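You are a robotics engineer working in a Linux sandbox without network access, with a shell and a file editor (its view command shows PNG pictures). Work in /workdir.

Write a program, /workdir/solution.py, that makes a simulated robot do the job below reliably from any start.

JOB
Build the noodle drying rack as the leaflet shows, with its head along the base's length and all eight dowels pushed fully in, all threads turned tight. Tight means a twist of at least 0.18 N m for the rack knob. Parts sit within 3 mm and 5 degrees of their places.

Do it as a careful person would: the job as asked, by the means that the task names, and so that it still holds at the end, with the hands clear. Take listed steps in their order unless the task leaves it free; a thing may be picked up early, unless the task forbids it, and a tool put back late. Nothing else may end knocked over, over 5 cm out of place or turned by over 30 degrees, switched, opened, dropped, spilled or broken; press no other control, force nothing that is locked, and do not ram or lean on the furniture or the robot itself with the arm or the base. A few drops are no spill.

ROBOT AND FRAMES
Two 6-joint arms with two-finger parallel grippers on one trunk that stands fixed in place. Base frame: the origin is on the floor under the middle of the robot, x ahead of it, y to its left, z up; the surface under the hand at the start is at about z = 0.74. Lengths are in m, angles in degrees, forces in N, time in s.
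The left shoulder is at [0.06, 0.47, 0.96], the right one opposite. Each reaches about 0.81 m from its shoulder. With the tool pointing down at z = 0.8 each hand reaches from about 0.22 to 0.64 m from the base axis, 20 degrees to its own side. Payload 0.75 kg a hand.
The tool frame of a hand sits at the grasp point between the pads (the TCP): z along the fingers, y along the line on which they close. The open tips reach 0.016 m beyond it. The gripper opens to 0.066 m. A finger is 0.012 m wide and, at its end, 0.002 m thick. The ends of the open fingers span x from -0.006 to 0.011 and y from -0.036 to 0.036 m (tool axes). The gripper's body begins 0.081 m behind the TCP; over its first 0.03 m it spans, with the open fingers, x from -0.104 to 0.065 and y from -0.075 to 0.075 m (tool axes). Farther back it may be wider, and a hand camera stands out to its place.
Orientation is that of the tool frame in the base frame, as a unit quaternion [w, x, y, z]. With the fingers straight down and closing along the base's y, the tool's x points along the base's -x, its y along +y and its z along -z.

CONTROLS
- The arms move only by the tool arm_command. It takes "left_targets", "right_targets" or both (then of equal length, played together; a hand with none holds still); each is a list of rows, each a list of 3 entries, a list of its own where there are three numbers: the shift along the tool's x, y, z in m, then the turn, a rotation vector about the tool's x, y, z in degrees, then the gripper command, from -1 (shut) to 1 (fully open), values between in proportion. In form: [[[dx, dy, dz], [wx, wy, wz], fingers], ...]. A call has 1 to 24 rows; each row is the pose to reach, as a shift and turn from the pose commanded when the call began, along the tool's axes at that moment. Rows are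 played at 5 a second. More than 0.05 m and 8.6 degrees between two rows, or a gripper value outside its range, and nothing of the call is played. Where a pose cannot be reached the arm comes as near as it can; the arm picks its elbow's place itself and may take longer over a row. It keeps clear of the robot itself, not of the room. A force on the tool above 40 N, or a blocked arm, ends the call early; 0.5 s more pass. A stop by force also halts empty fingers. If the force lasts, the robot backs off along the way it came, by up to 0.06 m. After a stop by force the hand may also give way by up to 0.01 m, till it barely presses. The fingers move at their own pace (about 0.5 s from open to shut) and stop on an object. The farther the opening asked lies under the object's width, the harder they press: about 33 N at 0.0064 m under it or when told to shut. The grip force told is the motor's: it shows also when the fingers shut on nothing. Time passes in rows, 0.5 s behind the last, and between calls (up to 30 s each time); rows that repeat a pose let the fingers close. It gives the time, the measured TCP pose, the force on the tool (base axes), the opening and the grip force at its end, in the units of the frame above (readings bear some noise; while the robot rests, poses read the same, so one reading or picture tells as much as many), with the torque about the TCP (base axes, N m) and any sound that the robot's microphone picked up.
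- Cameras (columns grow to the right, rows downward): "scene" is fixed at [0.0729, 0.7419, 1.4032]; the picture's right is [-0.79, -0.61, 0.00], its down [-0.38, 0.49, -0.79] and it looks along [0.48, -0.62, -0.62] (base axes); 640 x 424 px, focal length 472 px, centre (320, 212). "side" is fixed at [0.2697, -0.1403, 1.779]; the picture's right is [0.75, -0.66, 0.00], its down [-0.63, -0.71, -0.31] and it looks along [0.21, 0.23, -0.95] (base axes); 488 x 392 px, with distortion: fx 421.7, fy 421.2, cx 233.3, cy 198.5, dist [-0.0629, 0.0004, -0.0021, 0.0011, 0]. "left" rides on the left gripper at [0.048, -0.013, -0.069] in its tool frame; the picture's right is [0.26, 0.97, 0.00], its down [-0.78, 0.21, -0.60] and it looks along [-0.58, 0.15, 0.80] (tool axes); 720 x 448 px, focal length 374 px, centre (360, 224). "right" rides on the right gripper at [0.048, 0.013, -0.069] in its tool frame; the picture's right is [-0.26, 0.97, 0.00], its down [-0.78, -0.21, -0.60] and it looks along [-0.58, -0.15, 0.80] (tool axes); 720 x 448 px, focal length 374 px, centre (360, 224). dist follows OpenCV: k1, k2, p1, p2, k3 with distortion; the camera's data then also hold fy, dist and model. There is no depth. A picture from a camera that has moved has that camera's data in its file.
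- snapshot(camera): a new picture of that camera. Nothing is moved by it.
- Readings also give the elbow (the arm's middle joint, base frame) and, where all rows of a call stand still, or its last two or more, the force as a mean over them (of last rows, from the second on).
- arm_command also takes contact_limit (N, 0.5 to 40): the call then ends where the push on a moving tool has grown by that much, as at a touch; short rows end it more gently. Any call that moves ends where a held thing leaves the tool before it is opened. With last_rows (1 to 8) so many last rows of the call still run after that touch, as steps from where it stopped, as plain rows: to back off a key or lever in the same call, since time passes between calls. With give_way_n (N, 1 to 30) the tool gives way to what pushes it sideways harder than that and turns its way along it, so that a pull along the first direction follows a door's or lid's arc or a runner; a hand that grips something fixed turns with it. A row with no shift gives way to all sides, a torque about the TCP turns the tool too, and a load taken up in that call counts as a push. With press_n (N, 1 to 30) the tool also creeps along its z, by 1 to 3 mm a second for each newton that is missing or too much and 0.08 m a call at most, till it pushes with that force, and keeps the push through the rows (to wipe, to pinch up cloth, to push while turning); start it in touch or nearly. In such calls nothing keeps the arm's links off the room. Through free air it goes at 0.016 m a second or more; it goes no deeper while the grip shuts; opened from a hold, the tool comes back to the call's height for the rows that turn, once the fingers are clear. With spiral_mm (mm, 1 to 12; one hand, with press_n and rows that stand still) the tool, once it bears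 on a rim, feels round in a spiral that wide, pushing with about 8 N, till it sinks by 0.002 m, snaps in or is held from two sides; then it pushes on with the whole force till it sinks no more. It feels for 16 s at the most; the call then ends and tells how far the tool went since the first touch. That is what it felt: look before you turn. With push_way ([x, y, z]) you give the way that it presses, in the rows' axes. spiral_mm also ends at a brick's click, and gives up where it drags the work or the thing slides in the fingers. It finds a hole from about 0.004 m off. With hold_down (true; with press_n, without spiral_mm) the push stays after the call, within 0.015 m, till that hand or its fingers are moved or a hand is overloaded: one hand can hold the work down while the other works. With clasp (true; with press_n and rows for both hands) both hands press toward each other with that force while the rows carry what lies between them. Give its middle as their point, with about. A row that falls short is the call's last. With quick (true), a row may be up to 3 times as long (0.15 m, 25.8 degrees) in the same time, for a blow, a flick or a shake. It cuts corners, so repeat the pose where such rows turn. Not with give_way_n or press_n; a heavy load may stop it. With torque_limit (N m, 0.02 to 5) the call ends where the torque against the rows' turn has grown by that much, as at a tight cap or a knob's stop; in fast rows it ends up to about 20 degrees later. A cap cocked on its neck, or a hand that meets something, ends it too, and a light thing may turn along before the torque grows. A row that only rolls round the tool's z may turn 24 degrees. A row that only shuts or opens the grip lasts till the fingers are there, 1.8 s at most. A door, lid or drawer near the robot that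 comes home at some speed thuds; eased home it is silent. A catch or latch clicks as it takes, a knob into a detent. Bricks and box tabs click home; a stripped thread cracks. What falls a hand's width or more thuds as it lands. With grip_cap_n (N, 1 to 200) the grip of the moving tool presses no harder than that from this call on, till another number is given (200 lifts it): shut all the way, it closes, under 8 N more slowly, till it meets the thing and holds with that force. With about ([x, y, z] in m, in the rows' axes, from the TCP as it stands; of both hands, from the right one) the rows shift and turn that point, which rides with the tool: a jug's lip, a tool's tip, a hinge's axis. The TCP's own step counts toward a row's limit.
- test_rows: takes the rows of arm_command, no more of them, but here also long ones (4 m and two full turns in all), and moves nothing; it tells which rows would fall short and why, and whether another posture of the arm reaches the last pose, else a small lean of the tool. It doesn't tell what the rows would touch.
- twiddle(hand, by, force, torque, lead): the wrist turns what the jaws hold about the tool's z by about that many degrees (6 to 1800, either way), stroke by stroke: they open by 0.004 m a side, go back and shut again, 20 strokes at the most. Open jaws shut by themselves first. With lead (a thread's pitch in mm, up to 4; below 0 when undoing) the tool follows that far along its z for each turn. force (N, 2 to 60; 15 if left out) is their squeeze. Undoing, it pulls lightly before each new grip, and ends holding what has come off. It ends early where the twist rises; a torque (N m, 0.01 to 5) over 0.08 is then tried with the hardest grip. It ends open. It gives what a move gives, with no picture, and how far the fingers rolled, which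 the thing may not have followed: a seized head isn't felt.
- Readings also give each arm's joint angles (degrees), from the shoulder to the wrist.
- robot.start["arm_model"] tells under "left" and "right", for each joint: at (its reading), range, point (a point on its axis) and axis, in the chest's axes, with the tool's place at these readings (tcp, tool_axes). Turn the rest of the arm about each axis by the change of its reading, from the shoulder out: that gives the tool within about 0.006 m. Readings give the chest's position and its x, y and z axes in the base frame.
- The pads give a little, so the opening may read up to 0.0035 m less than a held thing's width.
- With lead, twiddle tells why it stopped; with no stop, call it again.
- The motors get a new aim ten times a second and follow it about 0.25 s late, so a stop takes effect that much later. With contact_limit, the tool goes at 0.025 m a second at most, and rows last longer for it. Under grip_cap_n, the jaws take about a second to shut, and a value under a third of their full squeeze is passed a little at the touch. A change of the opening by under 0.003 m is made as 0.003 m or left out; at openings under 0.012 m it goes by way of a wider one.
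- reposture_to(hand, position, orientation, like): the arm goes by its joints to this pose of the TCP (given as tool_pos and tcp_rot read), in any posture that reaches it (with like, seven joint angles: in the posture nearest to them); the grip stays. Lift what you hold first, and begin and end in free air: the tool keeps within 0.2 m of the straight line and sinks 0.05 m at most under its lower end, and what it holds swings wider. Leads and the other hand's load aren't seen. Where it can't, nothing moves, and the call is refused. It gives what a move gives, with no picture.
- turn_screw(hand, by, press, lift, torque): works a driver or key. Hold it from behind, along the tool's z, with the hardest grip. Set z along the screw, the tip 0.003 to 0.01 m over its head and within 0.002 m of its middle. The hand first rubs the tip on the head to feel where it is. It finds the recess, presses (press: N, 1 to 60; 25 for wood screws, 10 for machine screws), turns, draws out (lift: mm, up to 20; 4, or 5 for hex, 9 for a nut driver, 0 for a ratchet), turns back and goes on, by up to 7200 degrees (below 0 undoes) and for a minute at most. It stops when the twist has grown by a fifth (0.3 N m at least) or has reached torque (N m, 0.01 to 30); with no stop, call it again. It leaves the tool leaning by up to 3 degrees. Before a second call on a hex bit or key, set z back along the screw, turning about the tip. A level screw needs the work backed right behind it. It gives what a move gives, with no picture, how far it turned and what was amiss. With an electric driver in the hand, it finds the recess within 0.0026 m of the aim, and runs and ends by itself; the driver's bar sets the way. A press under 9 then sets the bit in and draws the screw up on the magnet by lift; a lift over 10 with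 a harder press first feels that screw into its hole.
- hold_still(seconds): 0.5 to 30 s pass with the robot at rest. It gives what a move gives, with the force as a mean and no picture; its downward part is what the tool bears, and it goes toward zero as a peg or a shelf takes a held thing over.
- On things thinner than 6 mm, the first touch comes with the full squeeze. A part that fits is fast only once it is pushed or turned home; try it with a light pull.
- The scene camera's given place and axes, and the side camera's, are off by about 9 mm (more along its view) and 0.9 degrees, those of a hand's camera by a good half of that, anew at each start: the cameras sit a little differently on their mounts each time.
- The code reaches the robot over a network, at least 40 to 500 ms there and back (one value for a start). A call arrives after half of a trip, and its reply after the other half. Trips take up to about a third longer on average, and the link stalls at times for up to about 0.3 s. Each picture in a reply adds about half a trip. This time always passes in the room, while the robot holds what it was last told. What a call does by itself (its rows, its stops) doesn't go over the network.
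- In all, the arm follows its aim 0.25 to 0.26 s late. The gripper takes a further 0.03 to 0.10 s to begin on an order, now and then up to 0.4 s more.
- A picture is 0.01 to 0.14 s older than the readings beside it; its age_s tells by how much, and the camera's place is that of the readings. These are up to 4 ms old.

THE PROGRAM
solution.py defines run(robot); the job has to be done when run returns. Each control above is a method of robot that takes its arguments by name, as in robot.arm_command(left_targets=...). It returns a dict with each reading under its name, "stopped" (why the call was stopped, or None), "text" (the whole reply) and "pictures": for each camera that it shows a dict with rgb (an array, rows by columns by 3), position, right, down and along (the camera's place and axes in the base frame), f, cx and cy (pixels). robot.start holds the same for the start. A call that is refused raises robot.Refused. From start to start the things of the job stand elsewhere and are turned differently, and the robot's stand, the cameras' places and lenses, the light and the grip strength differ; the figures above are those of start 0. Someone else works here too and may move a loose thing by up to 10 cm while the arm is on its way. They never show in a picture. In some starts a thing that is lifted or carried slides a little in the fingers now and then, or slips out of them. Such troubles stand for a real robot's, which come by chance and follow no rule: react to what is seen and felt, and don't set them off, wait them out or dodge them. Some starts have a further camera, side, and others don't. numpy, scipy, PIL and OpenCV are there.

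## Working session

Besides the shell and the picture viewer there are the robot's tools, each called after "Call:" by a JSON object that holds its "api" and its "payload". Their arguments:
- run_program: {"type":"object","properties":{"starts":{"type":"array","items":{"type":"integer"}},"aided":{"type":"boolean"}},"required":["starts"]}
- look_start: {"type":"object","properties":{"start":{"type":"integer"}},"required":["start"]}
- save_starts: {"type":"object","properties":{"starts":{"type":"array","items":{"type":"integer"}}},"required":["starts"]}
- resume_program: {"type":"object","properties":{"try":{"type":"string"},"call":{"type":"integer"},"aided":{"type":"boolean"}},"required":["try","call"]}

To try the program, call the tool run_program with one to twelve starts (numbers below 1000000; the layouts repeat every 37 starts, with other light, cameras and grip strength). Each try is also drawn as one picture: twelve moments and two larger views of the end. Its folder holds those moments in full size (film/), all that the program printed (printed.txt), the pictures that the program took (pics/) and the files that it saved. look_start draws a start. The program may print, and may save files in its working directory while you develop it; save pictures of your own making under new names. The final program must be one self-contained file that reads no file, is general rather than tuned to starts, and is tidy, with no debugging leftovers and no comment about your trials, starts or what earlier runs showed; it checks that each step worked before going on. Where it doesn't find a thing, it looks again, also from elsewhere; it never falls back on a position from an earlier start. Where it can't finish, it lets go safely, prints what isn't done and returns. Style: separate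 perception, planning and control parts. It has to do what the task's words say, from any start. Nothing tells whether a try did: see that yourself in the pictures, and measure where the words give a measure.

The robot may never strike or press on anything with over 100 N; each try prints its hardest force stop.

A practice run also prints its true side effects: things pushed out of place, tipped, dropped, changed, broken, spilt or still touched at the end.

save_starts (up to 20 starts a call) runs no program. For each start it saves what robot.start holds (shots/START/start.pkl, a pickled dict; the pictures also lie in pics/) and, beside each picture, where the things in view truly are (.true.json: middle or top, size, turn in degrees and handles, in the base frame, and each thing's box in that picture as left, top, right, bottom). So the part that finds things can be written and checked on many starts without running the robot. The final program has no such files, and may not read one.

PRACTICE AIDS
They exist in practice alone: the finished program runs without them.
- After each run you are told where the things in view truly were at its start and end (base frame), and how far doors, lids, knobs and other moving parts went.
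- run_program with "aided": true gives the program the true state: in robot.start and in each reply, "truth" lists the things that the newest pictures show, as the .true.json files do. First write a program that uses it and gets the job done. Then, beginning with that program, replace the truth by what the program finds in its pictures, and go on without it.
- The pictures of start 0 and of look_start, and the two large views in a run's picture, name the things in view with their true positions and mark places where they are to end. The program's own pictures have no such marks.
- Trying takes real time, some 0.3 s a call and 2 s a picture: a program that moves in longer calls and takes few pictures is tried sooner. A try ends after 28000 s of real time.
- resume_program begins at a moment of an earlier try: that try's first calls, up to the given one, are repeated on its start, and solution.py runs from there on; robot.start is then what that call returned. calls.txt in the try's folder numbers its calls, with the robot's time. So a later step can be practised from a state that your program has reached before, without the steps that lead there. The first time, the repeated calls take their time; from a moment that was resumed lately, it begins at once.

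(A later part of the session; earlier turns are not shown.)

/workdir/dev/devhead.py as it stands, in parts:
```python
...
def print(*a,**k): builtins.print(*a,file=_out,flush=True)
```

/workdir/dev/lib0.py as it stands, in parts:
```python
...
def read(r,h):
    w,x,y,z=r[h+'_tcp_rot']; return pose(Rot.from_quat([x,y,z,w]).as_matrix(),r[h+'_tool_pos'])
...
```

```bash
cd /workdir/dev; sed -n 331,600p src/e_planning.py; cat src/*.py > ../solution.py; cp ../solution.py old/final_050.py; cd ..; python -c "import ast;ast.parse(open('solution.py').read());print('ok')"; grep -n "open(\|pickle\|truth\|import os\|start [0-9]" solution.py
```

```text
def plan_dowels(world, seats):
    """Shares out the loose dowels among seats that are filled in this order: each fitted dowel
    stands in the way of later picks. Gives the whole cost and the dowel for the first seat."""
    dowels, costs = world.loose(DOWEL), []
    for i, seat in enumerate(seats):
        then = world.imagined(extra=[Thing(DOWEL, earlier.place()) for earlier in seats[:i]])
        costs.append([fetching_cost(then, dowel, seat) for dowel in dowels])
    costs = np.array(costs)
    costs[0, costs[0] == 100] = 1000
    rows, columns = linear_sum_assignment(costs)
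    return costs[rows, columns].sum(), dowels[columns[0]]


def plan_turn(world, thing, seat):
    """The turn in its seat that suits the arm best for a thing as it is held."""
    arm, tools = thing.holder, seat.place() @ seat.alike @ inv(thing.local)
    clearance = Clearance(arm, world, GRIPS[thing.shape].opening, False, True)
    cost = rate(arm, np.array([tools, backed(tools, 0.05), shifted(tools, -seat.hover * seat.way)]),
                clearance, 0.0, 0.006).sum(0)
    if thing.shape is DOWEL:
        cost += (np.abs(tools[:, 2, 1]) / 0.3) ** 2
    if cost.min() == np.inf or arm.side not in seat.sides:
        raise NoPlan(f'the {thing.name} cannot be fitted as it is held')
    return seat.alike[cost.argmin()]


def gaps(shape, poses, things):
    """How far a shape at each pose (rows) stays from each thing (columns)."""
    low, high = np.min(shape.boxes, (0, 1)), np.max(shape.boxes, (0, 1))
    out = np.full((len(poses), len(things)), np.inf)
    for j, thing in enumerate(things):
        balls = thing.shape.balls()
        centres = apply(thing.T, balls[:, :3])
        low_lying = centres[:, 2] < TABLE_Z + 0.06
        if low_lying.any():
            local = apply(inv(poses), centres[low_lying])[..., :2]
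            beyond = np.maximum(np.maximum(low[:2] - local, local - high[:2]), 0)
            out[:, j] = (norm(beyond) - balls[low_lying, 3]).min(1)
    return out


def upright_turns(grip):
    return grip.alike[grip.alike[:, 2, 2] > 0.999]


def rate_spots(world, thing, spots, seat, reserved=()):
    """Those of some poses on the table that are free for a thing, each with a cost for the lack of
    room and for taking the thing on to its seat. `reserved` stand for space to be kept free."""
    grip = GRIPS[thing.shape]
    room = gaps(thing.shape, spots, world.imagined([thing], reserved).things).min(1)
    usable = (room > 0.02) & (world.overhang(thing.shape, spots) < -0.01)
    spots, cost = spots[usable], np.maximum(0.06 - room[usable], 0) / 0.02
    if seat:
        cost += np.min([(hold_costs(arm, grip, spots[:, None] @ upright_turns(grip), LIFT).min(1)
                         + grip.costs + seating_costs(arm, seat)).min(1) for arm in world.arms], 0)
    return spots, cost


def plan_spot(world, thing, seat=None, reserved=()):
    """A grasp on a thing and a free spot for it on the table, from which it can be taken to its
    seat. A thing that is held keeps its hold; a light one may be taken by a rough hold. As the
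    fingertips reach below a held dowel, that is let go just above the table."""
    shape = thing.shape
    z = TABLE_Z + MIDDLE_HEIGHT[shape] + (0.009 if shape is DOWEL and thing.holder else 0)
    grips = ROUGH_GRIPS if shape is not HEAD and least_pick_cost(world, thing) == np.inf else GRIPS
    grip, upright = grips[shape], upright_turns(grips[shape])
    x, y, yaw = grid(np.arange(0.3, 0.62, 0.025), np.arange(-0.48, 0.49, 0.03),
                     {KNOB: [0], POST: np.arange(0, 360, 30)}.get(shape, np.arange(0, 180, 30)))
    spots, onward = rate_spots(world, thing, level(x, y, z, yaw), seat, reserved)
    onward += norm(spots[:, :2, 3] - thing.T[:2, 3])
    options = []
    for arm in [thing.holder] if thing.holder else world.arms:
        if thing.holder:
            picking, holds = np.zeros((1, 1)), inv(thing.local)[None]
            placing = rate(arm, spots[:, None, None] @ upright[:, None] @ holds)
        else:
            picking, holds = pick_costs(arm, thing, world, grips), grip.holds
            placing = hold_costs(arm, grip, spots[:, None] @ upright, LIFT)
        cost = onward[:, None, None] + placing + picking.min(0)
        for i, k, j in zip(*np.unravel_index(np.argsort(cost, None)[:200], cost.shape)):
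            options.append((Grasp(cost[i, k, j], arm, thing, grip, grip.alike[picking[:, j].argmin()], holds[j]),
                            spots[i] @ upright[k]))
    clearances = {arm: Clearance(arm, world.imagined([thing]), grip.opening, False, True) for arm in world.arms}
    for grasp, spot in sorted(options, key=lambda option: option[0].cost):
        tool = spot @ grasp.hold
        tools = np.array([tool, backed(tool, STAND_OFF), shifted(tool, LIFT / 2), shifted(tool, LIFT)])
        if np.isfinite(grasp.cost + rate(grasp.arm, tools, clearances[grasp.arm], 0.001).sum()):
            return grasp, spot
    raise NoPlan(f'the {thing.name} cannot be taken to a free spot')


def over_knob(arm, head, tilt=0.0):
    """The tool pointing down round the knob, its tips just clear of the head, its roll at zero."""
    tips = apply(head, 0.021 * EZ)
    return backed(pose(hand_axes(bearing(tips - arm.kin.shoulder), tilt), tips), 0.016)


def before_knob(arm, head):
    return backed(over_knob(arm, head, 12), 0.045)


def twisting_cost(arm, head, margin=0.0):
    tool = over_knob(arm, head)
    return rate(arm, shifted(tool, margin * unit(tool[..., :3, 3] - arm.kin.shoulder)))


BACKING_OPENING = 0.026
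BACKING_TILTS, BACKING_LEANS = grid((38, 31), (0, -10, 10, -20, 20))
BACKING_COSTS = (BACKING_LEANS / 18) ** 2 + (38 - BACKING_TILTS) / 20


def backing_poses(seat):
    """Tool poses that set the fingertips on the head on either side of the hole opposite a seat."""
    R = hand_axes(0, BACKING_TILTS, BACKING_LEANS)
    opposite = seat.place() @ pose(spin(2, 180), (DOWEL_HALF - HOLE_DEPTH + 2 * HEAD_HALF_WIDTH, 0, 0))
    return opposite[..., None, :, :] @ pose(R, -R @ (-0.004, 0, 0.016))


def plan_backing(world, arm, seat):
    """Which of the backing poses suits the arm best."""
    poses = shifted(backing_poses(seat), 0.004 * seat.way)
    clearance = Clearance(arm, world, BACKING_OPENING)
    cost = rate(arm, np.array([poses, backed(poses, 0.04)]), clearance, -0.002, 0.003).sum(0) + BACKING_COSTS
    if cost.min() == np.inf:
        raise NoPlan(f'the {arm.side} hand cannot hold the head against the push')
    return cost.argmin()


def station_costs(world, stations):
    """How hard it is for the arms to build the rest of the rack with the base at each pose."""
    head = Thing(HEAD, stations @ POST_ON_BASE @ HEAD_ON_POST)
    cost = 1.5 * np.min([twisting_cost(arm, head.T, 0.008) for arm in world.arms], 0)
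    for part in world.loose(HEAD):
        cost += np.min([(hold_costs(arm, GRIPS[HEAD], head.T[:, None] @ HALF_TURNS, 0.06 * EZ).min(1)
                         + np.minimum(pick_costs(arm, part, world).min(0), 3)).min(1) for arm in world.arms], 0)
    for (face, arm), along in product(zip((1, -1), world.arms), HOLES_ALONG_HEAD[::3]):
        seat = dowel_seat(head, face, along)
        tools = np.array([seat.place(), seat.place(seat.hover + 0.03)]) @ GRIPS[DOWEL].holds[0]
        backing = rate(world.other(arm), backing_poses(seat)) + 2 * BACKING_COSTS
        cost += 0.3 * rate(arm, tools).sum(0) + 0.5 * backing.min(1)
    return cost


def finished_rack(base):
    head = Thing(HEAD, base @ POST_ON_BASE @ HEAD_ON_POST)
    return [Thing(BASE, base), Thing(POST, base @ POST_ON_BASE), head] + [
        Thing(DOWEL, dowel_seat(head, face, along).place()) for face, along in product((1, -1), HOLES_ALONG_HEAD)]


def slides(start, goal):
    """Ways for a thing over the table: it turns all along, late or early."""
    s, left = np.linspace((0, 1), (1, 0), 17).T
    shift, turn = goal[:3, 3] - start[:3, 3], wrap(yaw_of(goal) - yaw_of(start), 180)
    for whole in [turn] + [turn - 180 * np.sign(turn)] * bool(abs(turn) > 60):
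        for moved, turned in ((s, s), (1 - left ** 2, s ** 2), (1 - left ** 4, s ** 4), (s ** 2, 1 - left ** 2)):
            yield level(*(start[:3, 3] + np.outer(moved, shift)).T, yaw_of(start) + whole * turned)


def plan_slide(world, handle, grip, way):
    """The grasp on a handle that takes it farthest along a way, and that part of the way."""
    best = np.inf, None, 0
    for arm in world.arms:
        tools = way[:, None, None] @ grip.alike[:, None] @ grip.holds
        around = Clearance(arm, world.imagined(world.group(handle)), grip.opening, False, True)
        along = rate(arm, tools, around, 0.008, 0.02)
        along[1:][np.abs(np.diff(arm.kin.inverse(tools), axis=0)).max(-1) > 40] = np.inf
        cost = (hold_costs(arm, grip, handle.T @ grip.alike, 0 * EZ, world) + grip.costs + np.maximum.accumulate(along)
                + 0.3 * rate(arm, backed(tools, 0.06)) + 12 * np.linspace(1, 0, len(way))[:, None, None])
        cost[:-1] += 1
        k, i, j = np.unravel_index(cost.argmin(), cost.shape)
        if cost[k, i, j] < best[0] and k > 0:
            best = cost[k, i, j], Grasp(cost[k, i, j], arm, handle, grip, grip.alike[i], grip.holds[j]), k
    return best[1], way[:best[2] + 1]


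def plan_base_slide(world, way):
    """The base trails behind the post by which it is turned, so the post is turned a little further."""
    lead = turns(2, np.clip(wrap(yaw_of(way) - yaw_of(way[0])), -4, 4))
    return plan_slide(world, world.one(POST), POST_AS_HANDLE, way @ lead @ POST_ON_BASE)


def plan_pull(world, thing, seat):
    """For a thing that no hand can lift where it lies: a rough grasp, and a way over the table to
    where one can."""
    around, steps = world.imagined([thing]), np.arange(-0.18, 0.181, 0.02)
    x, y, yaw = grid(thing.T[0, 3] + steps, thing.T[1, 3] + steps, yaw_of(thing.T) + np.arange(-60, 61, 15))
    goals, cost = rate_spots(world, thing, level(x, y, thing.T[2, 3], yaw), seat)
    cost += norm(difference(goals, thing.T) / np.repeat((0.06, 30), 3))
    allowed = np.minimum(gaps(thing.shape, thing.T[None], around.things)[0] - 0.002, 0.006)
    for goal in goals[np.argsort(cost)[:150]]:
        ways = [way for way in slides(thing.T, goal) if (gaps(thing.shape, way, around.things) > allowed).all()]
        there = Thing(thing.shape, goal)
        if ways and least_pick_cost(around.imagined(extra=[there]), there) < np.inf:
            grasp, way = plan_slide(world, thing, ROUGH_GRIPS[thing.shape], ways[0])
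            if len(way) == len(ways[0]):
                return grasp, way
    raise NoPlan(f'no hand can get at the {thing.name}')


def relay_cost(world, head, station, margin):
    """With the base within a margin of a pose: the cost of passing the head from one arm to the
    other by a free spot, if no arm can both take it and fit it."""
    base, post = finished_rack(station)[:2]
    then, seat = world.imagined(world.fitted, [base, post]), head_seat(post)
    with suppress(NoPlan):
        plan_grasp(then, head, seat)
        return 0
    with suppress(NoPlan):
        grasp, _ = plan_spot(then, head, seat, [Thing(BASE, shifted(station, margin * n)) for n in ring(EZ, 4)])
        return min(0.2 * grasp.cost, 10)
    return 20


def plan_station(world, reluctance):
    """A way for the base to a pose where the arms can finish the rack, and the parts that lie in
    that way. The way is None if a move would not gain more than the reluctance."""
    base = world.one(BASE)
    x, y, yaw = grid(np.arange(0.35, 0.5, 0.01), np.arange(-0.14, 0.141, 0.014), np.arange(-45, 46, 9))
    here = level(*base.T[:3, 3], yaw_of(base.T))
    stations = np.concatenate([here[None], level(x, y, here[2, 3], yaw)])
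    movable, fixed = world.loose(HEAD, KNOB), world.loose(DOWEL, REST, LEAFLET)
    allowed = np.minimum(gaps(BASE, here[None], fixed)[0] - 0.004, 0.012)
    over_edge = world.overhang(BASE, here[None])[0]
    reached = np.array([least_pick_cost(world, part) < np.inf for part in movable])
    margins, tolls = np.where(reached, 0.022, 0.0), np.where(reached, 0.6, 3.0)

    def crowding(poses):
        room = gaps(BASE, poses, fixed)
        blocked = (room < allowed).any(1) | (world.overhang(BASE, poses) > max(over_edge + 0.004, 0.012))
        return np.where(blocked, np.inf, np.maximum(0.03 - room.min(1), 0) / 0.02)

    def hindering(poses):
        return gaps(BASE, poses, movable) < margins

    costs = station_costs(world, stations) + crowding(stations)
    costs[0] += 200 * max(over_edge - 0.012, 0)
    costs[1:] += reluctance + np.abs(wrap(yaw - yaw_of(here), 180)) / 90
    costs[1:] += np.interp(world.overhang(BASE, stations[1:]), (-0.005, 0.005), (0, 1), right=np.inf)
    for mishap in turns(2, (-5, 5)):
        costs[1:] += 0.15 * np.minimum(station_costs(world, stations[1:] @ mishap), 15)
    bound = costs + np.r_[0, hindering(stations[1:]) @ tolls]
    best = np.inf, None, []
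    for i in np.argsort(bound)[:40]:
        if bound[i] >= best[0] - 0.2:
            break
        built = world.imagined(world.fitted + movable, finished_rack(stations[i]))
        nearest = sorted(world.loose(DOWEL), key=lambda dowel: norm(dowel.T[:3, 3] - stations[i, :3, 3]))[:2]
        cost = costs[i] + sum(0.3 * min(15, least_pick_cost(built, dowel)) for dowel in nearest)
        for part, stays in zip(movable, reached & ~(hindering(stations[i:i + 1])[0] & (i > 0))):
            if part.shape is HEAD and stays and cost < best[0]:
                cost += relay_cost(world, part, stations[i], 0.015 * (i > 0))
        if i == 0:
            best = min(best, (cost, None, []), key=lambda option: option[0])
            continue
        for way in sorted(slides(here, stations[i]), key=lambda way: crowding(way).max())[:2]:
            hits = hindering(way[1:]).any(0)
            in_the_way = [part for part, hit in zip(movable, hits) if hit]
            total = cost + 0.5 * crowding(way).max() + hits @ tolls
            grasp = total < best[0] and plan_base_slide(world.imagined(in_the_way), way)[0]
            if grasp and total + 0.2 * grasp.cost < best[0]:
                best = total + 0.2 * grasp.cost, way, in_the_way
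    if best[0] == np.inf:
        raise NoPlan('there is no place for the base where the arms can finish the rack')
    return best[1:]


ok
```

Call:
{"api": "run_program", "payload": {"starts": [76,77,78,79,80,81,82,83,84,85,86,87], "aided": false}}

```text
start 76: the program ran to its end; ended at 1401 s after 665 calls; force stops 0; side effects: none; picture: runs/050_start76/film.png
truly, at the start (base frame, m): rack base middle [0.461, -0.064, 0.757], turned 95.0 degrees; rack post middle [0.321, 0.312, 0.755], turned 72.0 degrees; rack head middle [0.332, -0.299, 0.755], turned 14.0 degrees; dowel middle [0.522, 0.271, 0.764], turned -97.0 degrees; dowel middle [0.56, 0.266, 0.764], turned -97.0 degrees; dowel middle [0.598, 0.261, 0.764], turned -97.0 degrees; dowel middle [0.636, 0.257, 0.764], turned -97.0 degrees; dowel middle [0.432, -0.281, 0.764], turned -100.0 degrees; dowel middle [0.471, -0.288, 0.764], turned -100.0 degrees; dowel middle [0.508, -0.294, 0.764], turned -100.0 degrees; dowel middle [0.546, -0.3, 0.764], turned -100.0 degrees; rack knob middle [0.356, 0.11, 0.753], turned 171.0 degrees; dowel rest middle [0.489, -0.291, 0.751], turned -100.0 degrees; leaflet middle [0.706, -0.067, 0.873], turned -84.0 degrees; dowel rest middle [0.578, 0.264, 0.751], turned -97.0 degrees
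truly, at the end (base frame, m): rack base middle [0.352, -0.068, 0.757], turned 102.0 degrees; rack post middle [0.352, -0.068, 0.865], turned -77.0 degrees; rack head middle [0.352, -0.068, 0.955], turned -76.0 degrees; dowel middle [0.247, -0.008, 0.953], turned -77.0 degrees; dowel middle [0.367, 0.021, 0.953], turned -76.0 degrees; dowel middle [0.298, 0.005, 0.953], turned -77.0 degrees; dowel middle [0.416, 0.033, 0.953], turned -75.0 degrees; dowel middle [0.286, -0.169, 0.953], turned -76.0 degrees; dowel middle [0.337, -0.157, 0.953], turned -76.0 degrees; dowel middle [0.405, -0.14, 0.953], turned -77.0 degrees; dowel middle [0.457, -0.128, 0.953], turned -76.0 degrees; rack knob middle [0.352, -0.068, 0.983], turned 166.0 degrees
dowel 4 into the left side: the dowel seems to have been moved
The rack is built.

start 77: the program ran to its end; ended at 1493 s after 716 calls; force stops 0; side effects: none; picture: runs/050_start77/film.png
truly, at the start (base frame, m): rack base middle [0.496, 0.043, 0.757], turned -52.0 degrees; rack post middle [0.438, 0.381, 0.755], turned 97.0 degrees; rack head middle [0.351, -0.231, 0.755], turned -172.0 degrees; dowel middle [0.511, 0.36, 0.764], turned -84.0 degrees; dowel middle [0.549, 0.365, 0.764], turned -84.0 degrees; dowel middle [0.586, 0.369, 0.764], turned -84.0 degrees; dowel middle [0.624, 0.373, 0.764], turned -84.0 degrees; dowel middle [0.497, -0.244, 0.764], turned -118.0 degrees; dowel middle [0.532, -0.262, 0.764], turned -118.0 degrees; dowel middle [0.565, -0.28, 0.764], turned -118.0 degrees; dowel middle [0.599, -0.298, 0.764], turned -118.0 degrees; rack knob middle [0.275, -0.024, 0.753], turned -73.0 degrees; dowel rest middle [0.567, 0.367, 0.751], turned -84.0 degrees; dowel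 rest middle [0.548, -0.271, 0.751], turned -118.0 degrees
truly, at the end (base frame, m): rack base middle [0.36, -0.083, 0.757], turned -68.0 degrees; rack post middle [0.361, -0.083, 0.865], turned -67.0 degrees; rack head middle [0.361, -0.083, 0.955], turned 113.0 degrees; dowel middle [0.296, -0.02, 0.953], turned -67.0 degrees; dowel middle [0.248, -0.04, 0.953], turned -68.0 degrees; dowel middle [0.408, 0.028, 0.953], turned -66.0 degrees; dowel middle [0.361, 0.008, 0.953], turned -67.0 degrees; dowel middle [0.312, -0.193, 0.953], turned -67.0 degrees; dowel middle [0.425, -0.146, 0.953], turned -69.0 degrees; dowel middle [0.473, -0.126, 0.953], turned -68.0 degrees; dowel middle [0.359, -0.173, 0.953], turned -67.0 degrees; rack knob middle [0.361, -0.083, 0.983], turned 50.0 degrees
dowel 1 into the right side: the dowel did not go into its hole
The rack is built.

start 78: the program ran to its end; ended at 1353 s after 650 calls; force stops 0; side effects: none; picture: runs/050_start78/film.png
truly, at the start (base frame, m): rack base middle [0.52, 0.002, 0.757], turned 33.0 degrees; rack post middle [0.343, 0.262, 0.755], turned 81.0 degrees; rack head middle [0.332, -0.271, 0.755], turned 4.0 degrees; dowel middle [0.452, 0.374, 0.764], turned -120.0 degrees; dowel middle [0.485, 0.355, 0.764], turned -120.0 degrees; dowel middle [0.517, 0.335, 0.764], turned -120.0 degrees; dowel middle [0.55, 0.316, 0.764], turned -120.0 degrees; dowel middle [0.432, -0.285, 0.764], turned -84.0 degrees; dowel middle [0.471, -0.281, 0.764], turned -84.0 degrees; dowel middle [0.509, -0.277, 0.764], turned -84.0 degrees; dowel middle [0.547, -0.272, 0.764], turned -84.0 degrees; rack knob middle [0.315, 0.002, 0.753], turned 169.0 degrees; dowel rest middle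 [0.5, 0.345, 0.751], turned -120.0 degrees; dowel rest middle [0.489, -0.279, 0.751], turned -84.0 degrees
truly, at the end (base frame, m): rack base middle [0.359, -0.036, 0.757], turned 81.0 degrees; rack post middle [0.36, -0.036, 0.865], turned -9.0 degrees; rack head middle [0.359, -0.036, 0.955], turned -99.0 degrees; dowel middle [0.459, 0.031, 0.953], turned 81.0 degrees; dowel middle [0.287, 0.06, 0.953], turned 80.0 degrees; dowel middle [0.407, 0.04, 0.953], turned 82.0 degrees; dowel middle [0.339, 0.051, 0.953], turned 79.0 degrees; dowel middle [0.259, -0.104, 0.953], turned -99.0 degrees; dowel middle [0.31, -0.112, 0.953], turned -99.0 degrees; dowel middle [0.381, -0.124, 0.953], turned -99.0 degrees; dowel middle [0.432, -0.133, 0.953], turned -100.0 degrees; rack knob middle [0.36, -0.036, 0.983], turned 91.0 degrees; dowel rest middle [0.505, 0.343, 0.751], turned -120.0 degrees
The rack is built.

start 79: the program ran to its end; ended at 1447 s after 682 calls; force stops 0; side effects: none; picture: runs/050_start79/film.png
truly, at the start (base frame, m): rack base middle [0.583, -0.051, 0.757], turned -18.0 degrees; rack post middle [0.355, 0.208, 0.755], turned 82.0 degrees; rack head middle [0.423, -0.197, 0.755], turned -3.0 degrees; dowel middle [0.497, 0.345, 0.764], turned -108.0 degrees; dowel middle [0.533, 0.333, 0.764], turned -108.0 degrees; dowel middle [0.569, 0.322, 0.764], turned -108.0 degrees; dowel middle [0.606, 0.31, 0.764], turned -108.0 degrees; dowel middle [0.517, -0.327, 0.764], turned -88.0 degrees; dowel middle [0.556, -0.326, 0.764], turned -88.0 degrees; dowel middle [0.594, -0.325, 0.764], turned -88.0 degrees; dowel middle [0.632, -0.324, 0.764], turned -88.0 degrees; rack knob middle [0.338, 0.003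, 0.753], turned -22.0 degrees; dowel rest middle [0.55, 0.328, 0.751], turned -108.0 degrees
truly, at the end (base frame, m): rack base middle [0.41, -0.137, 0.757], turned -64.0 degrees; rack post middle [0.41, -0.137, 0.865], turned -64.0 degrees; rack head middle [0.41, -0.137, 0.955], turned -65.0 degrees; dowel middle [0.406, -0.047, 0.953], turned 116.0 degrees; dowel middle [0.34, -0.078, 0.953], turned -63.0 degrees; dowel middle [0.295, -0.099, 0.953], turned 115.0 degrees; dowel middle [0.453, -0.024, 0.953], turned 116.0 degrees; dowel middle [0.366, -0.25, 0.953], turned -65.0 degrees; dowel middle [0.413, -0.227, 0.953], turned -65.0 degrees; dowel middle [0.478, -0.197, 0.953], turned -65.0 degrees; dowel middle [0.526, -0.174, 0.953], turned -64.0 degrees; rack knob middle [0.41, -0.137, 0.983], turned -98.0 degrees
The rack is built.

start 80: the program ran to its end; ended at 1307 s after 620 calls; force stops 0; side effects: none; picture: runs/050_start80/film.png
truly, at the start (base frame, m): rack base middle [0.474, -0.013, 0.757], turned 58.0 degrees; rack post middle [0.295, 0.234, 0.755], turned 83.0 degrees; rack head middle [0.329, -0.265, 0.755], turned 0.0 degrees; dowel middle [0.441, 0.269, 0.764], turned -60.0 degrees; dowel middle [0.474, 0.288, 0.764], turned -60.0 degrees; dowel middle [0.507, 0.307, 0.764], turned -60.0 degrees; dowel middle [0.54, 0.327, 0.764], turned -60.0 degrees; dowel middle [0.474, -0.262, 0.764], turned -88.0 degrees; dowel middle [0.514, -0.261, 0.764], turned -88.0 degrees; dowel middle [0.552, -0.259, 0.764], turned -88.0 degrees; dowel middle [0.59, -0.258, 0.764], turned -88.0 degrees; rack knob middle [0.426, 0.155, 0.753], turned 132.0 degrees; dowel rest middle [0.49, 0.297, 0.751], turned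 -60.0 degrees; dowel rest middle [0.532, -0.26, 0.751], turned -88.0 degrees
truly, at the end (base frame, m): rack base middle [0.349, -0.037, 0.757], turned 83.0 degrees; rack post middle [0.349, -0.037, 0.865], turned -6.0 degrees; rack head middle [0.349, -0.037, 0.955], turned -96.0 degrees; dowel middle [0.445, 0.036, 0.953], turned -95.0 degrees; dowel middle [0.272, 0.055, 0.953], turned -97.0 degrees; dowel middle [0.323, 0.05, 0.953], turned -96.0 degrees; dowel middle [0.394, 0.041, 0.953], turned -96.0 degrees; dowel middle [0.252, -0.11, 0.953], turned -97.0 degrees; dowel middle [0.304, -0.116, 0.953], turned -97.0 degrees; dowel middle [0.376, -0.124, 0.953], turned -96.0 degrees; dowel middle [0.426, -0.13, 0.953], turned -97.0 degrees; rack knob middle [0.349, -0.037, 0.983], turned 94.0 degrees
The rack is built.

start 81: the program ran to its end; ended at 1509 s after 677 calls; force stops 0; side effects: none; picture: runs/050_start81/film.png
truly, at the start (base frame, m): rack base middle [0.455, 0.048, 0.757], turned -5.0 degrees; rack post middle [0.397, 0.346, 0.755], turned 73.0 degrees; rack head middle [0.344, -0.224, 0.755], turned 171.0 degrees; dowel middle [0.508, 0.251, 0.764], turned -62.0 degrees; dowel middle [0.541, 0.269, 0.764], turned -62.0 degrees; dowel middle [0.575, 0.287, 0.764], turned -62.0 degrees; dowel middle [0.609, 0.305, 0.764], turned -62.0 degrees; dowel middle [0.51, -0.252, 0.764], turned -105.0 degrees; dowel middle [0.548, -0.262, 0.764], turned -105.0 degrees; dowel middle [0.585, -0.271, 0.764], turned -105.0 degrees; dowel middle [0.622, -0.281, 0.764], turned -105.0 degrees; rack knob middle [0.629, 0.087, 0.753], turned -134.0 degrees; dowel rest middle [0.557, 0.278, 0.751], turned -62.0 degrees
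truly, at the end (base frame, m): rack base middle [0.363, -0.1, 0.757], turned -66.0 degrees; rack post middle [0.363, -0.1, 0.865], turned -156.0 degrees; rack head middle [0.363, -0.1, 0.955], turned 113.0 degrees; dowel middle [0.25, -0.057, 0.953], turned -68.0 degrees; dowel middle [0.297, -0.038, 0.953], turned -67.0 degrees; dowel middle [0.365, -0.009, 0.953], turned -69.0 degrees; dowel middle [0.41, 0.011, 0.953], turned -66.0 degrees; dowel middle [0.362, -0.191, 0.953], turned -67.0 degrees; dowel middle [0.314, -0.211, 0.953], turned -67.0 degrees; dowel middle [0.429, -0.162, 0.953], turned -67.0 degrees; dowel middle [0.477, -0.142, 0.953], turned -67.0 degrees; rack knob middle [0.363, -0.1, 0.983], turned 165.0 degrees
the knob onto the stud: the knob did not go in
The rack is built.

start 82: the program ran to its end; ended at 1312 s after 637 calls; force stops 0; side effects: none; picture: runs/050_start82/film.png
truly, at the start (base frame, m): rack base middle [0.504, -0.038, 0.757], turned 50.0 degrees; rack post middle [0.295, 0.274, 0.755], turned 103.0 degrees; rack head middle [0.352, -0.376, 0.755], turned -14.0 degrees; dowel middle [0.579, 0.291, 0.764], turned -106.0 degrees; dowel middle [0.616, 0.281, 0.764], turned -106.0 degrees; dowel middle [0.652, 0.27, 0.764], turned -106.0 degrees; dowel middle [0.689, 0.26, 0.764], turned -106.0 degrees; dowel middle [0.475, -0.31, 0.764], turned -105.0 degrees; dowel middle [0.513, -0.32, 0.764], turned -105.0 degrees; dowel middle [0.549, -0.33, 0.764], turned -105.0 degrees; dowel middle [0.586, -0.34, 0.764], turned -105.0 degrees; rack knob middle [0.326, -0.202, 0.753], turned 63.0 degrees; dowel rest middle [0.53, -0.325, 0.751], turned -105.0 degrees; leaflet middle [0.753, -0.08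, 0.873], turned -88.0 degrees; dowel rest middle [0.633, 0.276, 0.751], turned -106.0 degrees
truly, at the end (base frame, m): rack base middle [0.349, -0.052, 0.757], turned 84.0 degrees; rack post middle [0.349, -0.052, 0.865], turned -6.0 degrees; rack head middle [0.349, -0.052, 0.955], turned -96.0 degrees; dowel middle [0.323, 0.034, 0.953], turned -97.0 degrees; dowel middle [0.391, 0.027, 0.953], turned -94.0 degrees; dowel middle [0.444, 0.021, 0.953], turned -95.0 degrees; dowel middle [0.27, 0.039, 0.953], turned 84.0 degrees; dowel middle [0.428, -0.144, 0.953], turned -96.0 degrees; dowel middle [0.377, -0.139, 0.953], turned -96.0 degrees; dowel middle [0.254, -0.126, 0.953], turned -95.0 degrees; dowel middle [0.305, -0.131, 0.953], turned -96.0 degrees; rack knob middle [0.349, -0.052, 0.983], turned -54.0 degrees
The rack is built.

start 83: the program ran to its end; ended at 1562 s after 707 calls; force stops 0; side effects: none; picture: runs/050_start83/film.png
truly, at the start (base frame, m): rack base middle [0.474, 0.025, 0.757], turned -102.0 degrees; rack post middle [0.369, 0.362, 0.755], turned 86.0 degrees; rack head middle [0.386, -0.288, 0.755], turned 0.0 degrees; dowel middle [0.453, 0.338, 0.764], turned -104.0 degrees; dowel middle [0.49, 0.329, 0.764], turned -104.0 degrees; dowel middle [0.527, 0.32, 0.764], turned -104.0 degrees; dowel middle [0.564, 0.311, 0.764], turned -104.0 degrees; dowel middle [0.484, -0.219, 0.764], turned -100.0 degrees; dowel middle [0.524, -0.226, 0.764], turned -100.0 degrees; dowel middle [0.561, -0.233, 0.764], turned -100.0 degrees; dowel middle [0.598, -0.24, 0.764], turned -100.0 degrees; rack knob middle [0.624, 0.168, 0.753], turned 130.0 degrees; dowel rest middle [0.508, 0.325, 0.751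], turned -104.0 degrees; dowel rest middle [0.541, -0.23, 0.751], turned -100.0 degrees
truly, at the end (base frame, m): rack base middle [0.378, -0.05, 0.757], turned -86.0 degrees; rack post middle [0.378, -0.05, 0.865], turned 5.0 degrees; rack head middle [0.378, -0.05, 0.955], turned -86.0 degrees; dowel middle [0.46, 0.038, 0.953], turned -86.0 degrees; dowel middle [0.409, 0.035, 0.953], turned -87.0 degrees; dowel middle [0.338, 0.03, 0.953], turned -88.0 degrees; dowel middle [0.286, 0.027, 0.953], turned -87.0 degrees; dowel middle [0.296, -0.139, 0.953], turned -86.0 degrees; dowel middle [0.347, -0.136, 0.953], turned -86.0 degrees; dowel middle [0.419, -0.131, 0.953], turned -86.0 degrees; dowel middle [0.47, -0.128, 0.953], turned -87.0 degrees; rack knob middle [0.378, -0.05, 0.983], turned -54.0 degrees; dowel rest middle [0.509, 0.325, 0.751], turned -104.0 degrees
the post into the base: the post seems to have been moved
the head onto the post: a move was stopped: stopped in row 8 (right hand): the held thing left the tool; the commanded pose is now the measured one
dowel 1 into the right side: the dowel did not go into its hole
The rack is built.

start 84: the program ran to its end; ended at 1488 s after 675 calls; force stops 0; side effects: none; picture: runs/050_start84/film.png
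truly, at the start (base frame, m): rack base middle [0.56, -0.041, 0.757], turned 16.0 degrees; rack post middle [0.424, 0.233, 0.755], turned 91.0 degrees; rack head middle [0.398, -0.329, 0.755], turned 1.0 degrees; dowel middle [0.495, 0.213, 0.764], turned -89.0 degrees; dowel middle [0.533, 0.214, 0.764], turned -89.0 degrees; dowel middle [0.571, 0.215, 0.764], turned -89.0 degrees; dowel middle [0.609, 0.216, 0.764], turned -89.0 degrees; dowel middle [0.486, -0.436, 0.764], turned -76.0 degrees; dowel middle [0.525, -0.426, 0.764], turned -76.0 degrees; dowel middle [0.562, -0.416, 0.764], turned -76.0 degrees; dowel middle [0.598, -0.407, 0.764], turned -76.0 degrees; rack knob middle [0.486, -0.263, 0.753], turned -158.0 degrees; dowel rest middle [0.551, 0.215, 0.751], turned -89.0 degrees
truly, at the end (base frame, m): rack base middle [0.383, -0.073, 0.757], turned 89.0 degrees; rack post middle [0.383, -0.073, 0.865], turned -1.0 degrees; rack head middle [0.383, -0.073, 0.955], turned -91.0 degrees; dowel middle [0.298, 0.012, 0.953], turned -92.0 degrees; dowel middle [0.422, 0.01, 0.953], turned -92.0 degrees; dowel middle [0.472, 0.009, 0.953], turned -91.0 degrees; dowel middle [0.349, 0.011, 0.953], turned -92.0 degrees; dowel middle [0.47, -0.157, 0.953], turned 89.0 degrees; dowel middle [0.418, -0.156, 0.953], turned 89.0 degrees; dowel middle [0.346, -0.155, 0.953], turned 90.0 degrees; dowel middle [0.294, -0.154, 0.953], turned 89.0 degrees; rack knob middle [0.383, -0.073, 0.983], turned -176.0 degrees; dowel rest middle [0.544, -0.421, 0.751], turned -76.0 degrees
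dowel 4 into the left side: the dowel did not go into its hole
The rack is built.

start 85: the program ran to its end; ended at 1496 s after 699 calls; force stops 0; side effects: none; picture: runs/050_start85/film.png
truly, at the start (base frame, m): rack base middle [0.561, 0.004, 0.757], turned -174.0 degrees; rack post middle [0.349, 0.211, 0.755], turned 76.0 degrees; rack head middle [0.386, -0.194, 0.755], turned 156.0 degrees; dowel middle [0.452, 0.252, 0.764], turned -103.0 degrees; dowel middle [0.489, 0.244, 0.764], turned -103.0 degrees; dowel middle [0.526, 0.235, 0.764], turned -103.0 degrees; dowel middle [0.563, 0.227, 0.764], turned -103.0 degrees; dowel middle [0.494, -0.313, 0.764], turned -95.0 degrees; dowel middle [0.534, -0.317, 0.764], turned -95.0 degrees; dowel middle [0.572, -0.32, 0.764], turned -95.0 degrees; dowel middle [0.61, -0.323, 0.764], turned -95.0 degrees; rack knob middle [0.317, -0.043, 0.753], turned -122.0 degrees; dowel rest middle [0.506, 0.24, 0.751], turned -103.0 degrees; dowel rest middle [0.552, -0.318, 0.751], turned -95.0 degrees
truly, at the end (base frame, m): rack base middle [0.393, -0.117, 0.757], turned 113.0 degrees; rack post middle [0.393, -0.117, 0.865], turned -158.0 degrees; rack head middle [0.393, -0.117, 0.955], turned 112.0 degrees; dowel middle [0.442, -0.007, 0.953], turned -67.0 degrees; dowel middle [0.394, -0.027, 0.953], turned -67.0 degrees; dowel middle [0.281, -0.073, 0.953], turned -69.0 degrees; dowel middle [0.328, -0.054, 0.953], turned -68.0 degrees; dowel middle [0.344, -0.227, 0.953], turned -67.0 degrees; dowel middle [0.393, -0.207, 0.953], turned -67.0 degrees; dowel middle [0.459, -0.18, 0.953], turned -67.0 degrees; dowel middle [0.506, -0.161, 0.953], turned -68.0 degrees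; rack knob middle [0.393, -0.117, 0.983], turned -95.0 degrees
dowel 4 into the right side: the dowel did not go into its hole
The rack is built.

start 86: the program ran to its end; ended at 1575 s after 724 calls; force stops 0; side effects: none; picture: runs/050_start86/film.png
truly, at the start (base frame, m): rack base middle [0.591, 0.068, 0.757], turned -1.0 degrees; rack post middle [0.397, 0.237, 0.755], turned 86.0 degrees; rack head middle [0.375, -0.162, 0.755], turned 174.0 degrees; dowel middle [0.486, 0.325, 0.764], turned -89.0 degrees; dowel middle [0.524, 0.325, 0.764], turned -89.0 degrees; dowel middle [0.562, 0.326, 0.764], turned -89.0 degrees; dowel middle [0.6, 0.326, 0.764], turned -89.0 degrees; dowel middle [0.497, -0.173, 0.764], turned -118.0 degrees; dowel middle [0.532, -0.192, 0.764], turned -118.0 degrees; dowel middle [0.566, -0.21, 0.764], turned -118.0 degrees; dowel middle [0.599, -0.228, 0.764], turned -118.0 degrees; rack knob middle [0.361, 0.028, 0.753], turned -67.0 degrees; dowel rest middle [0.542, 0.325, 0.751], turned -89.0 degrees; dowel rest middle [0.548, -0.2, 0.751], turned -118.0 degrees
truly, at the end (base frame, m): rack base middle [0.364, -0.03, 0.757], turned -90.0 degrees; rack post middle [0.364, -0.03, 0.865], turned -89.0 degrees; rack head middle [0.364, -0.03, 0.955], turned 91.0 degrees; dowel middle [0.275, 0.051, 0.953], turned -89.0 degrees; dowel middle [0.451, 0.055, 0.953], turned -89.0 degrees; dowel middle [0.397, 0.054, 0.953], turned -88.0 degrees; dowel middle [0.328, 0.052, 0.953], turned -90.0 degrees; dowel middle [0.279, -0.115, 0.953], turned -88.0 degrees; dowel middle [0.453, -0.111, 0.953], turned -89.0 degrees; dowel middle [0.401, -0.113, 0.953], turned -90.0 degrees; dowel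 middle [0.331, -0.114, 0.953], turned -88.0 degrees; rack knob middle [0.364, -0.03, 0.983], turned -178.0 degrees
dowel 4 into the left side: the dowel did not go into its hole
The rack is built.

start 87: the program ran to its end; ended at 2544 s after 1095 calls; force stops 0; side effects: none; picture: runs/050_start87/film.png
truly, at the start (base frame, m): rack base middle [0.442, -0.042, 0.757], turned -177.0 degrees; rack post middle [0.298, 0.216, 0.755], turned 96.0 degrees; rack head middle [0.318, -0.368, 0.755], turned 172.0 degrees; dowel middle [0.396, 0.337, 0.764], turned -108.0 degrees; dowel middle [0.432, 0.326, 0.764], turned -108.0 degrees; dowel middle [0.469, 0.314, 0.764], turned -108.0 degrees; dowel middle [0.505, 0.302, 0.764], turned -108.0 degrees; dowel middle [0.449, -0.314, 0.764], turned -85.0 degrees; dowel middle [0.489, -0.311, 0.764], turned -85.0 degrees; dowel middle [0.527, -0.307, 0.764], turned -85.0 degrees; dowel middle [0.564, -0.304, 0.764], turned -85.0 degrees; rack knob middle [0.587, 0.009, 0.753], turned 81.0 degrees; dowel rest middle [0.45, 0.32, 0.751], turned -108.0 degrees; dowel rest middle [0.507, -0.309, 0.751], turned -85.0 degrees
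truly, at the end (base frame, m): rack base middle [0.371, -0.097, 0.757], turned 119.0 degrees; rack post middle [0.371, -0.097, 0.865], turned -151.0 degrees; rack head middle [0.371, -0.097, 0.955], turned 119.0 degrees; dowel middle [0.362, -0.007, 0.953], turned -61.0 degrees; dowel middle [0.408, 0.018, 0.953], turned -61.0 degrees; dowel middle [0.3, -0.041, 0.953], turned -62.0 degrees; dowel middle [0.255, -0.066, 0.953], turned -63.0 degrees; dowel middle [0.333, -0.213, 0.953], turned -61.0 degrees; dowel middle [0.379, -0.187, 0.953], turned -61.0 degrees; dowel middle [0.443, -0.152, 0.953], turned -61.0 degrees; dowel middle [0.487, -0.128, 0.953], turned -62.0 degrees; rack knob middle [0.371, -0.097, 0.983], turned 66.0 degrees; dowel rest middle [0.451, 0.32, 0.751], turned -108.0 degrees
the base within reach: the base does not get to its place
the base within reach: the base does not get to its place
the base within reach: the base does not get to its place
the base within reach: the base does not get to its place
the base within reach: the base does not get to its place
The rack is built.
```

```bash
cd /workdir; ls runs/050_start87 runs/050_start87/film | head -40; ls runs/050_start87/pics | wc -l; sed -n 1,12p runs/050_start87/calls.txt | cut -c1-300; cmp solution.py dev/old/final_050.py && echo same
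```

```text
runs/050_start87:
calls.txt
film
film.png
pics
printed.txt
solution.py

runs/050_start87/film:
00_0s.png
01_58s.png
02_110s.png
03_225s.png
04_360s.png
05_568s.png
06_844s.png
07_1042s.png
08_1295s.png
09_1692s.png
10_2082s.png
11_2544s.png
422
1 0.8 s reposture_to
2 1.6 s reposture_to
3 5.6 s arm_command
4 8.7 s arm_command
5 13.1 s arm_command
6 13.2 s snapshot
7 16.7 s arm_command
8 16.7 s snapshot
9 19.0 s arm_command
10 19.1 s snapshot
11 22.1 s arm_command
12 22.2 s snapshot
same
```

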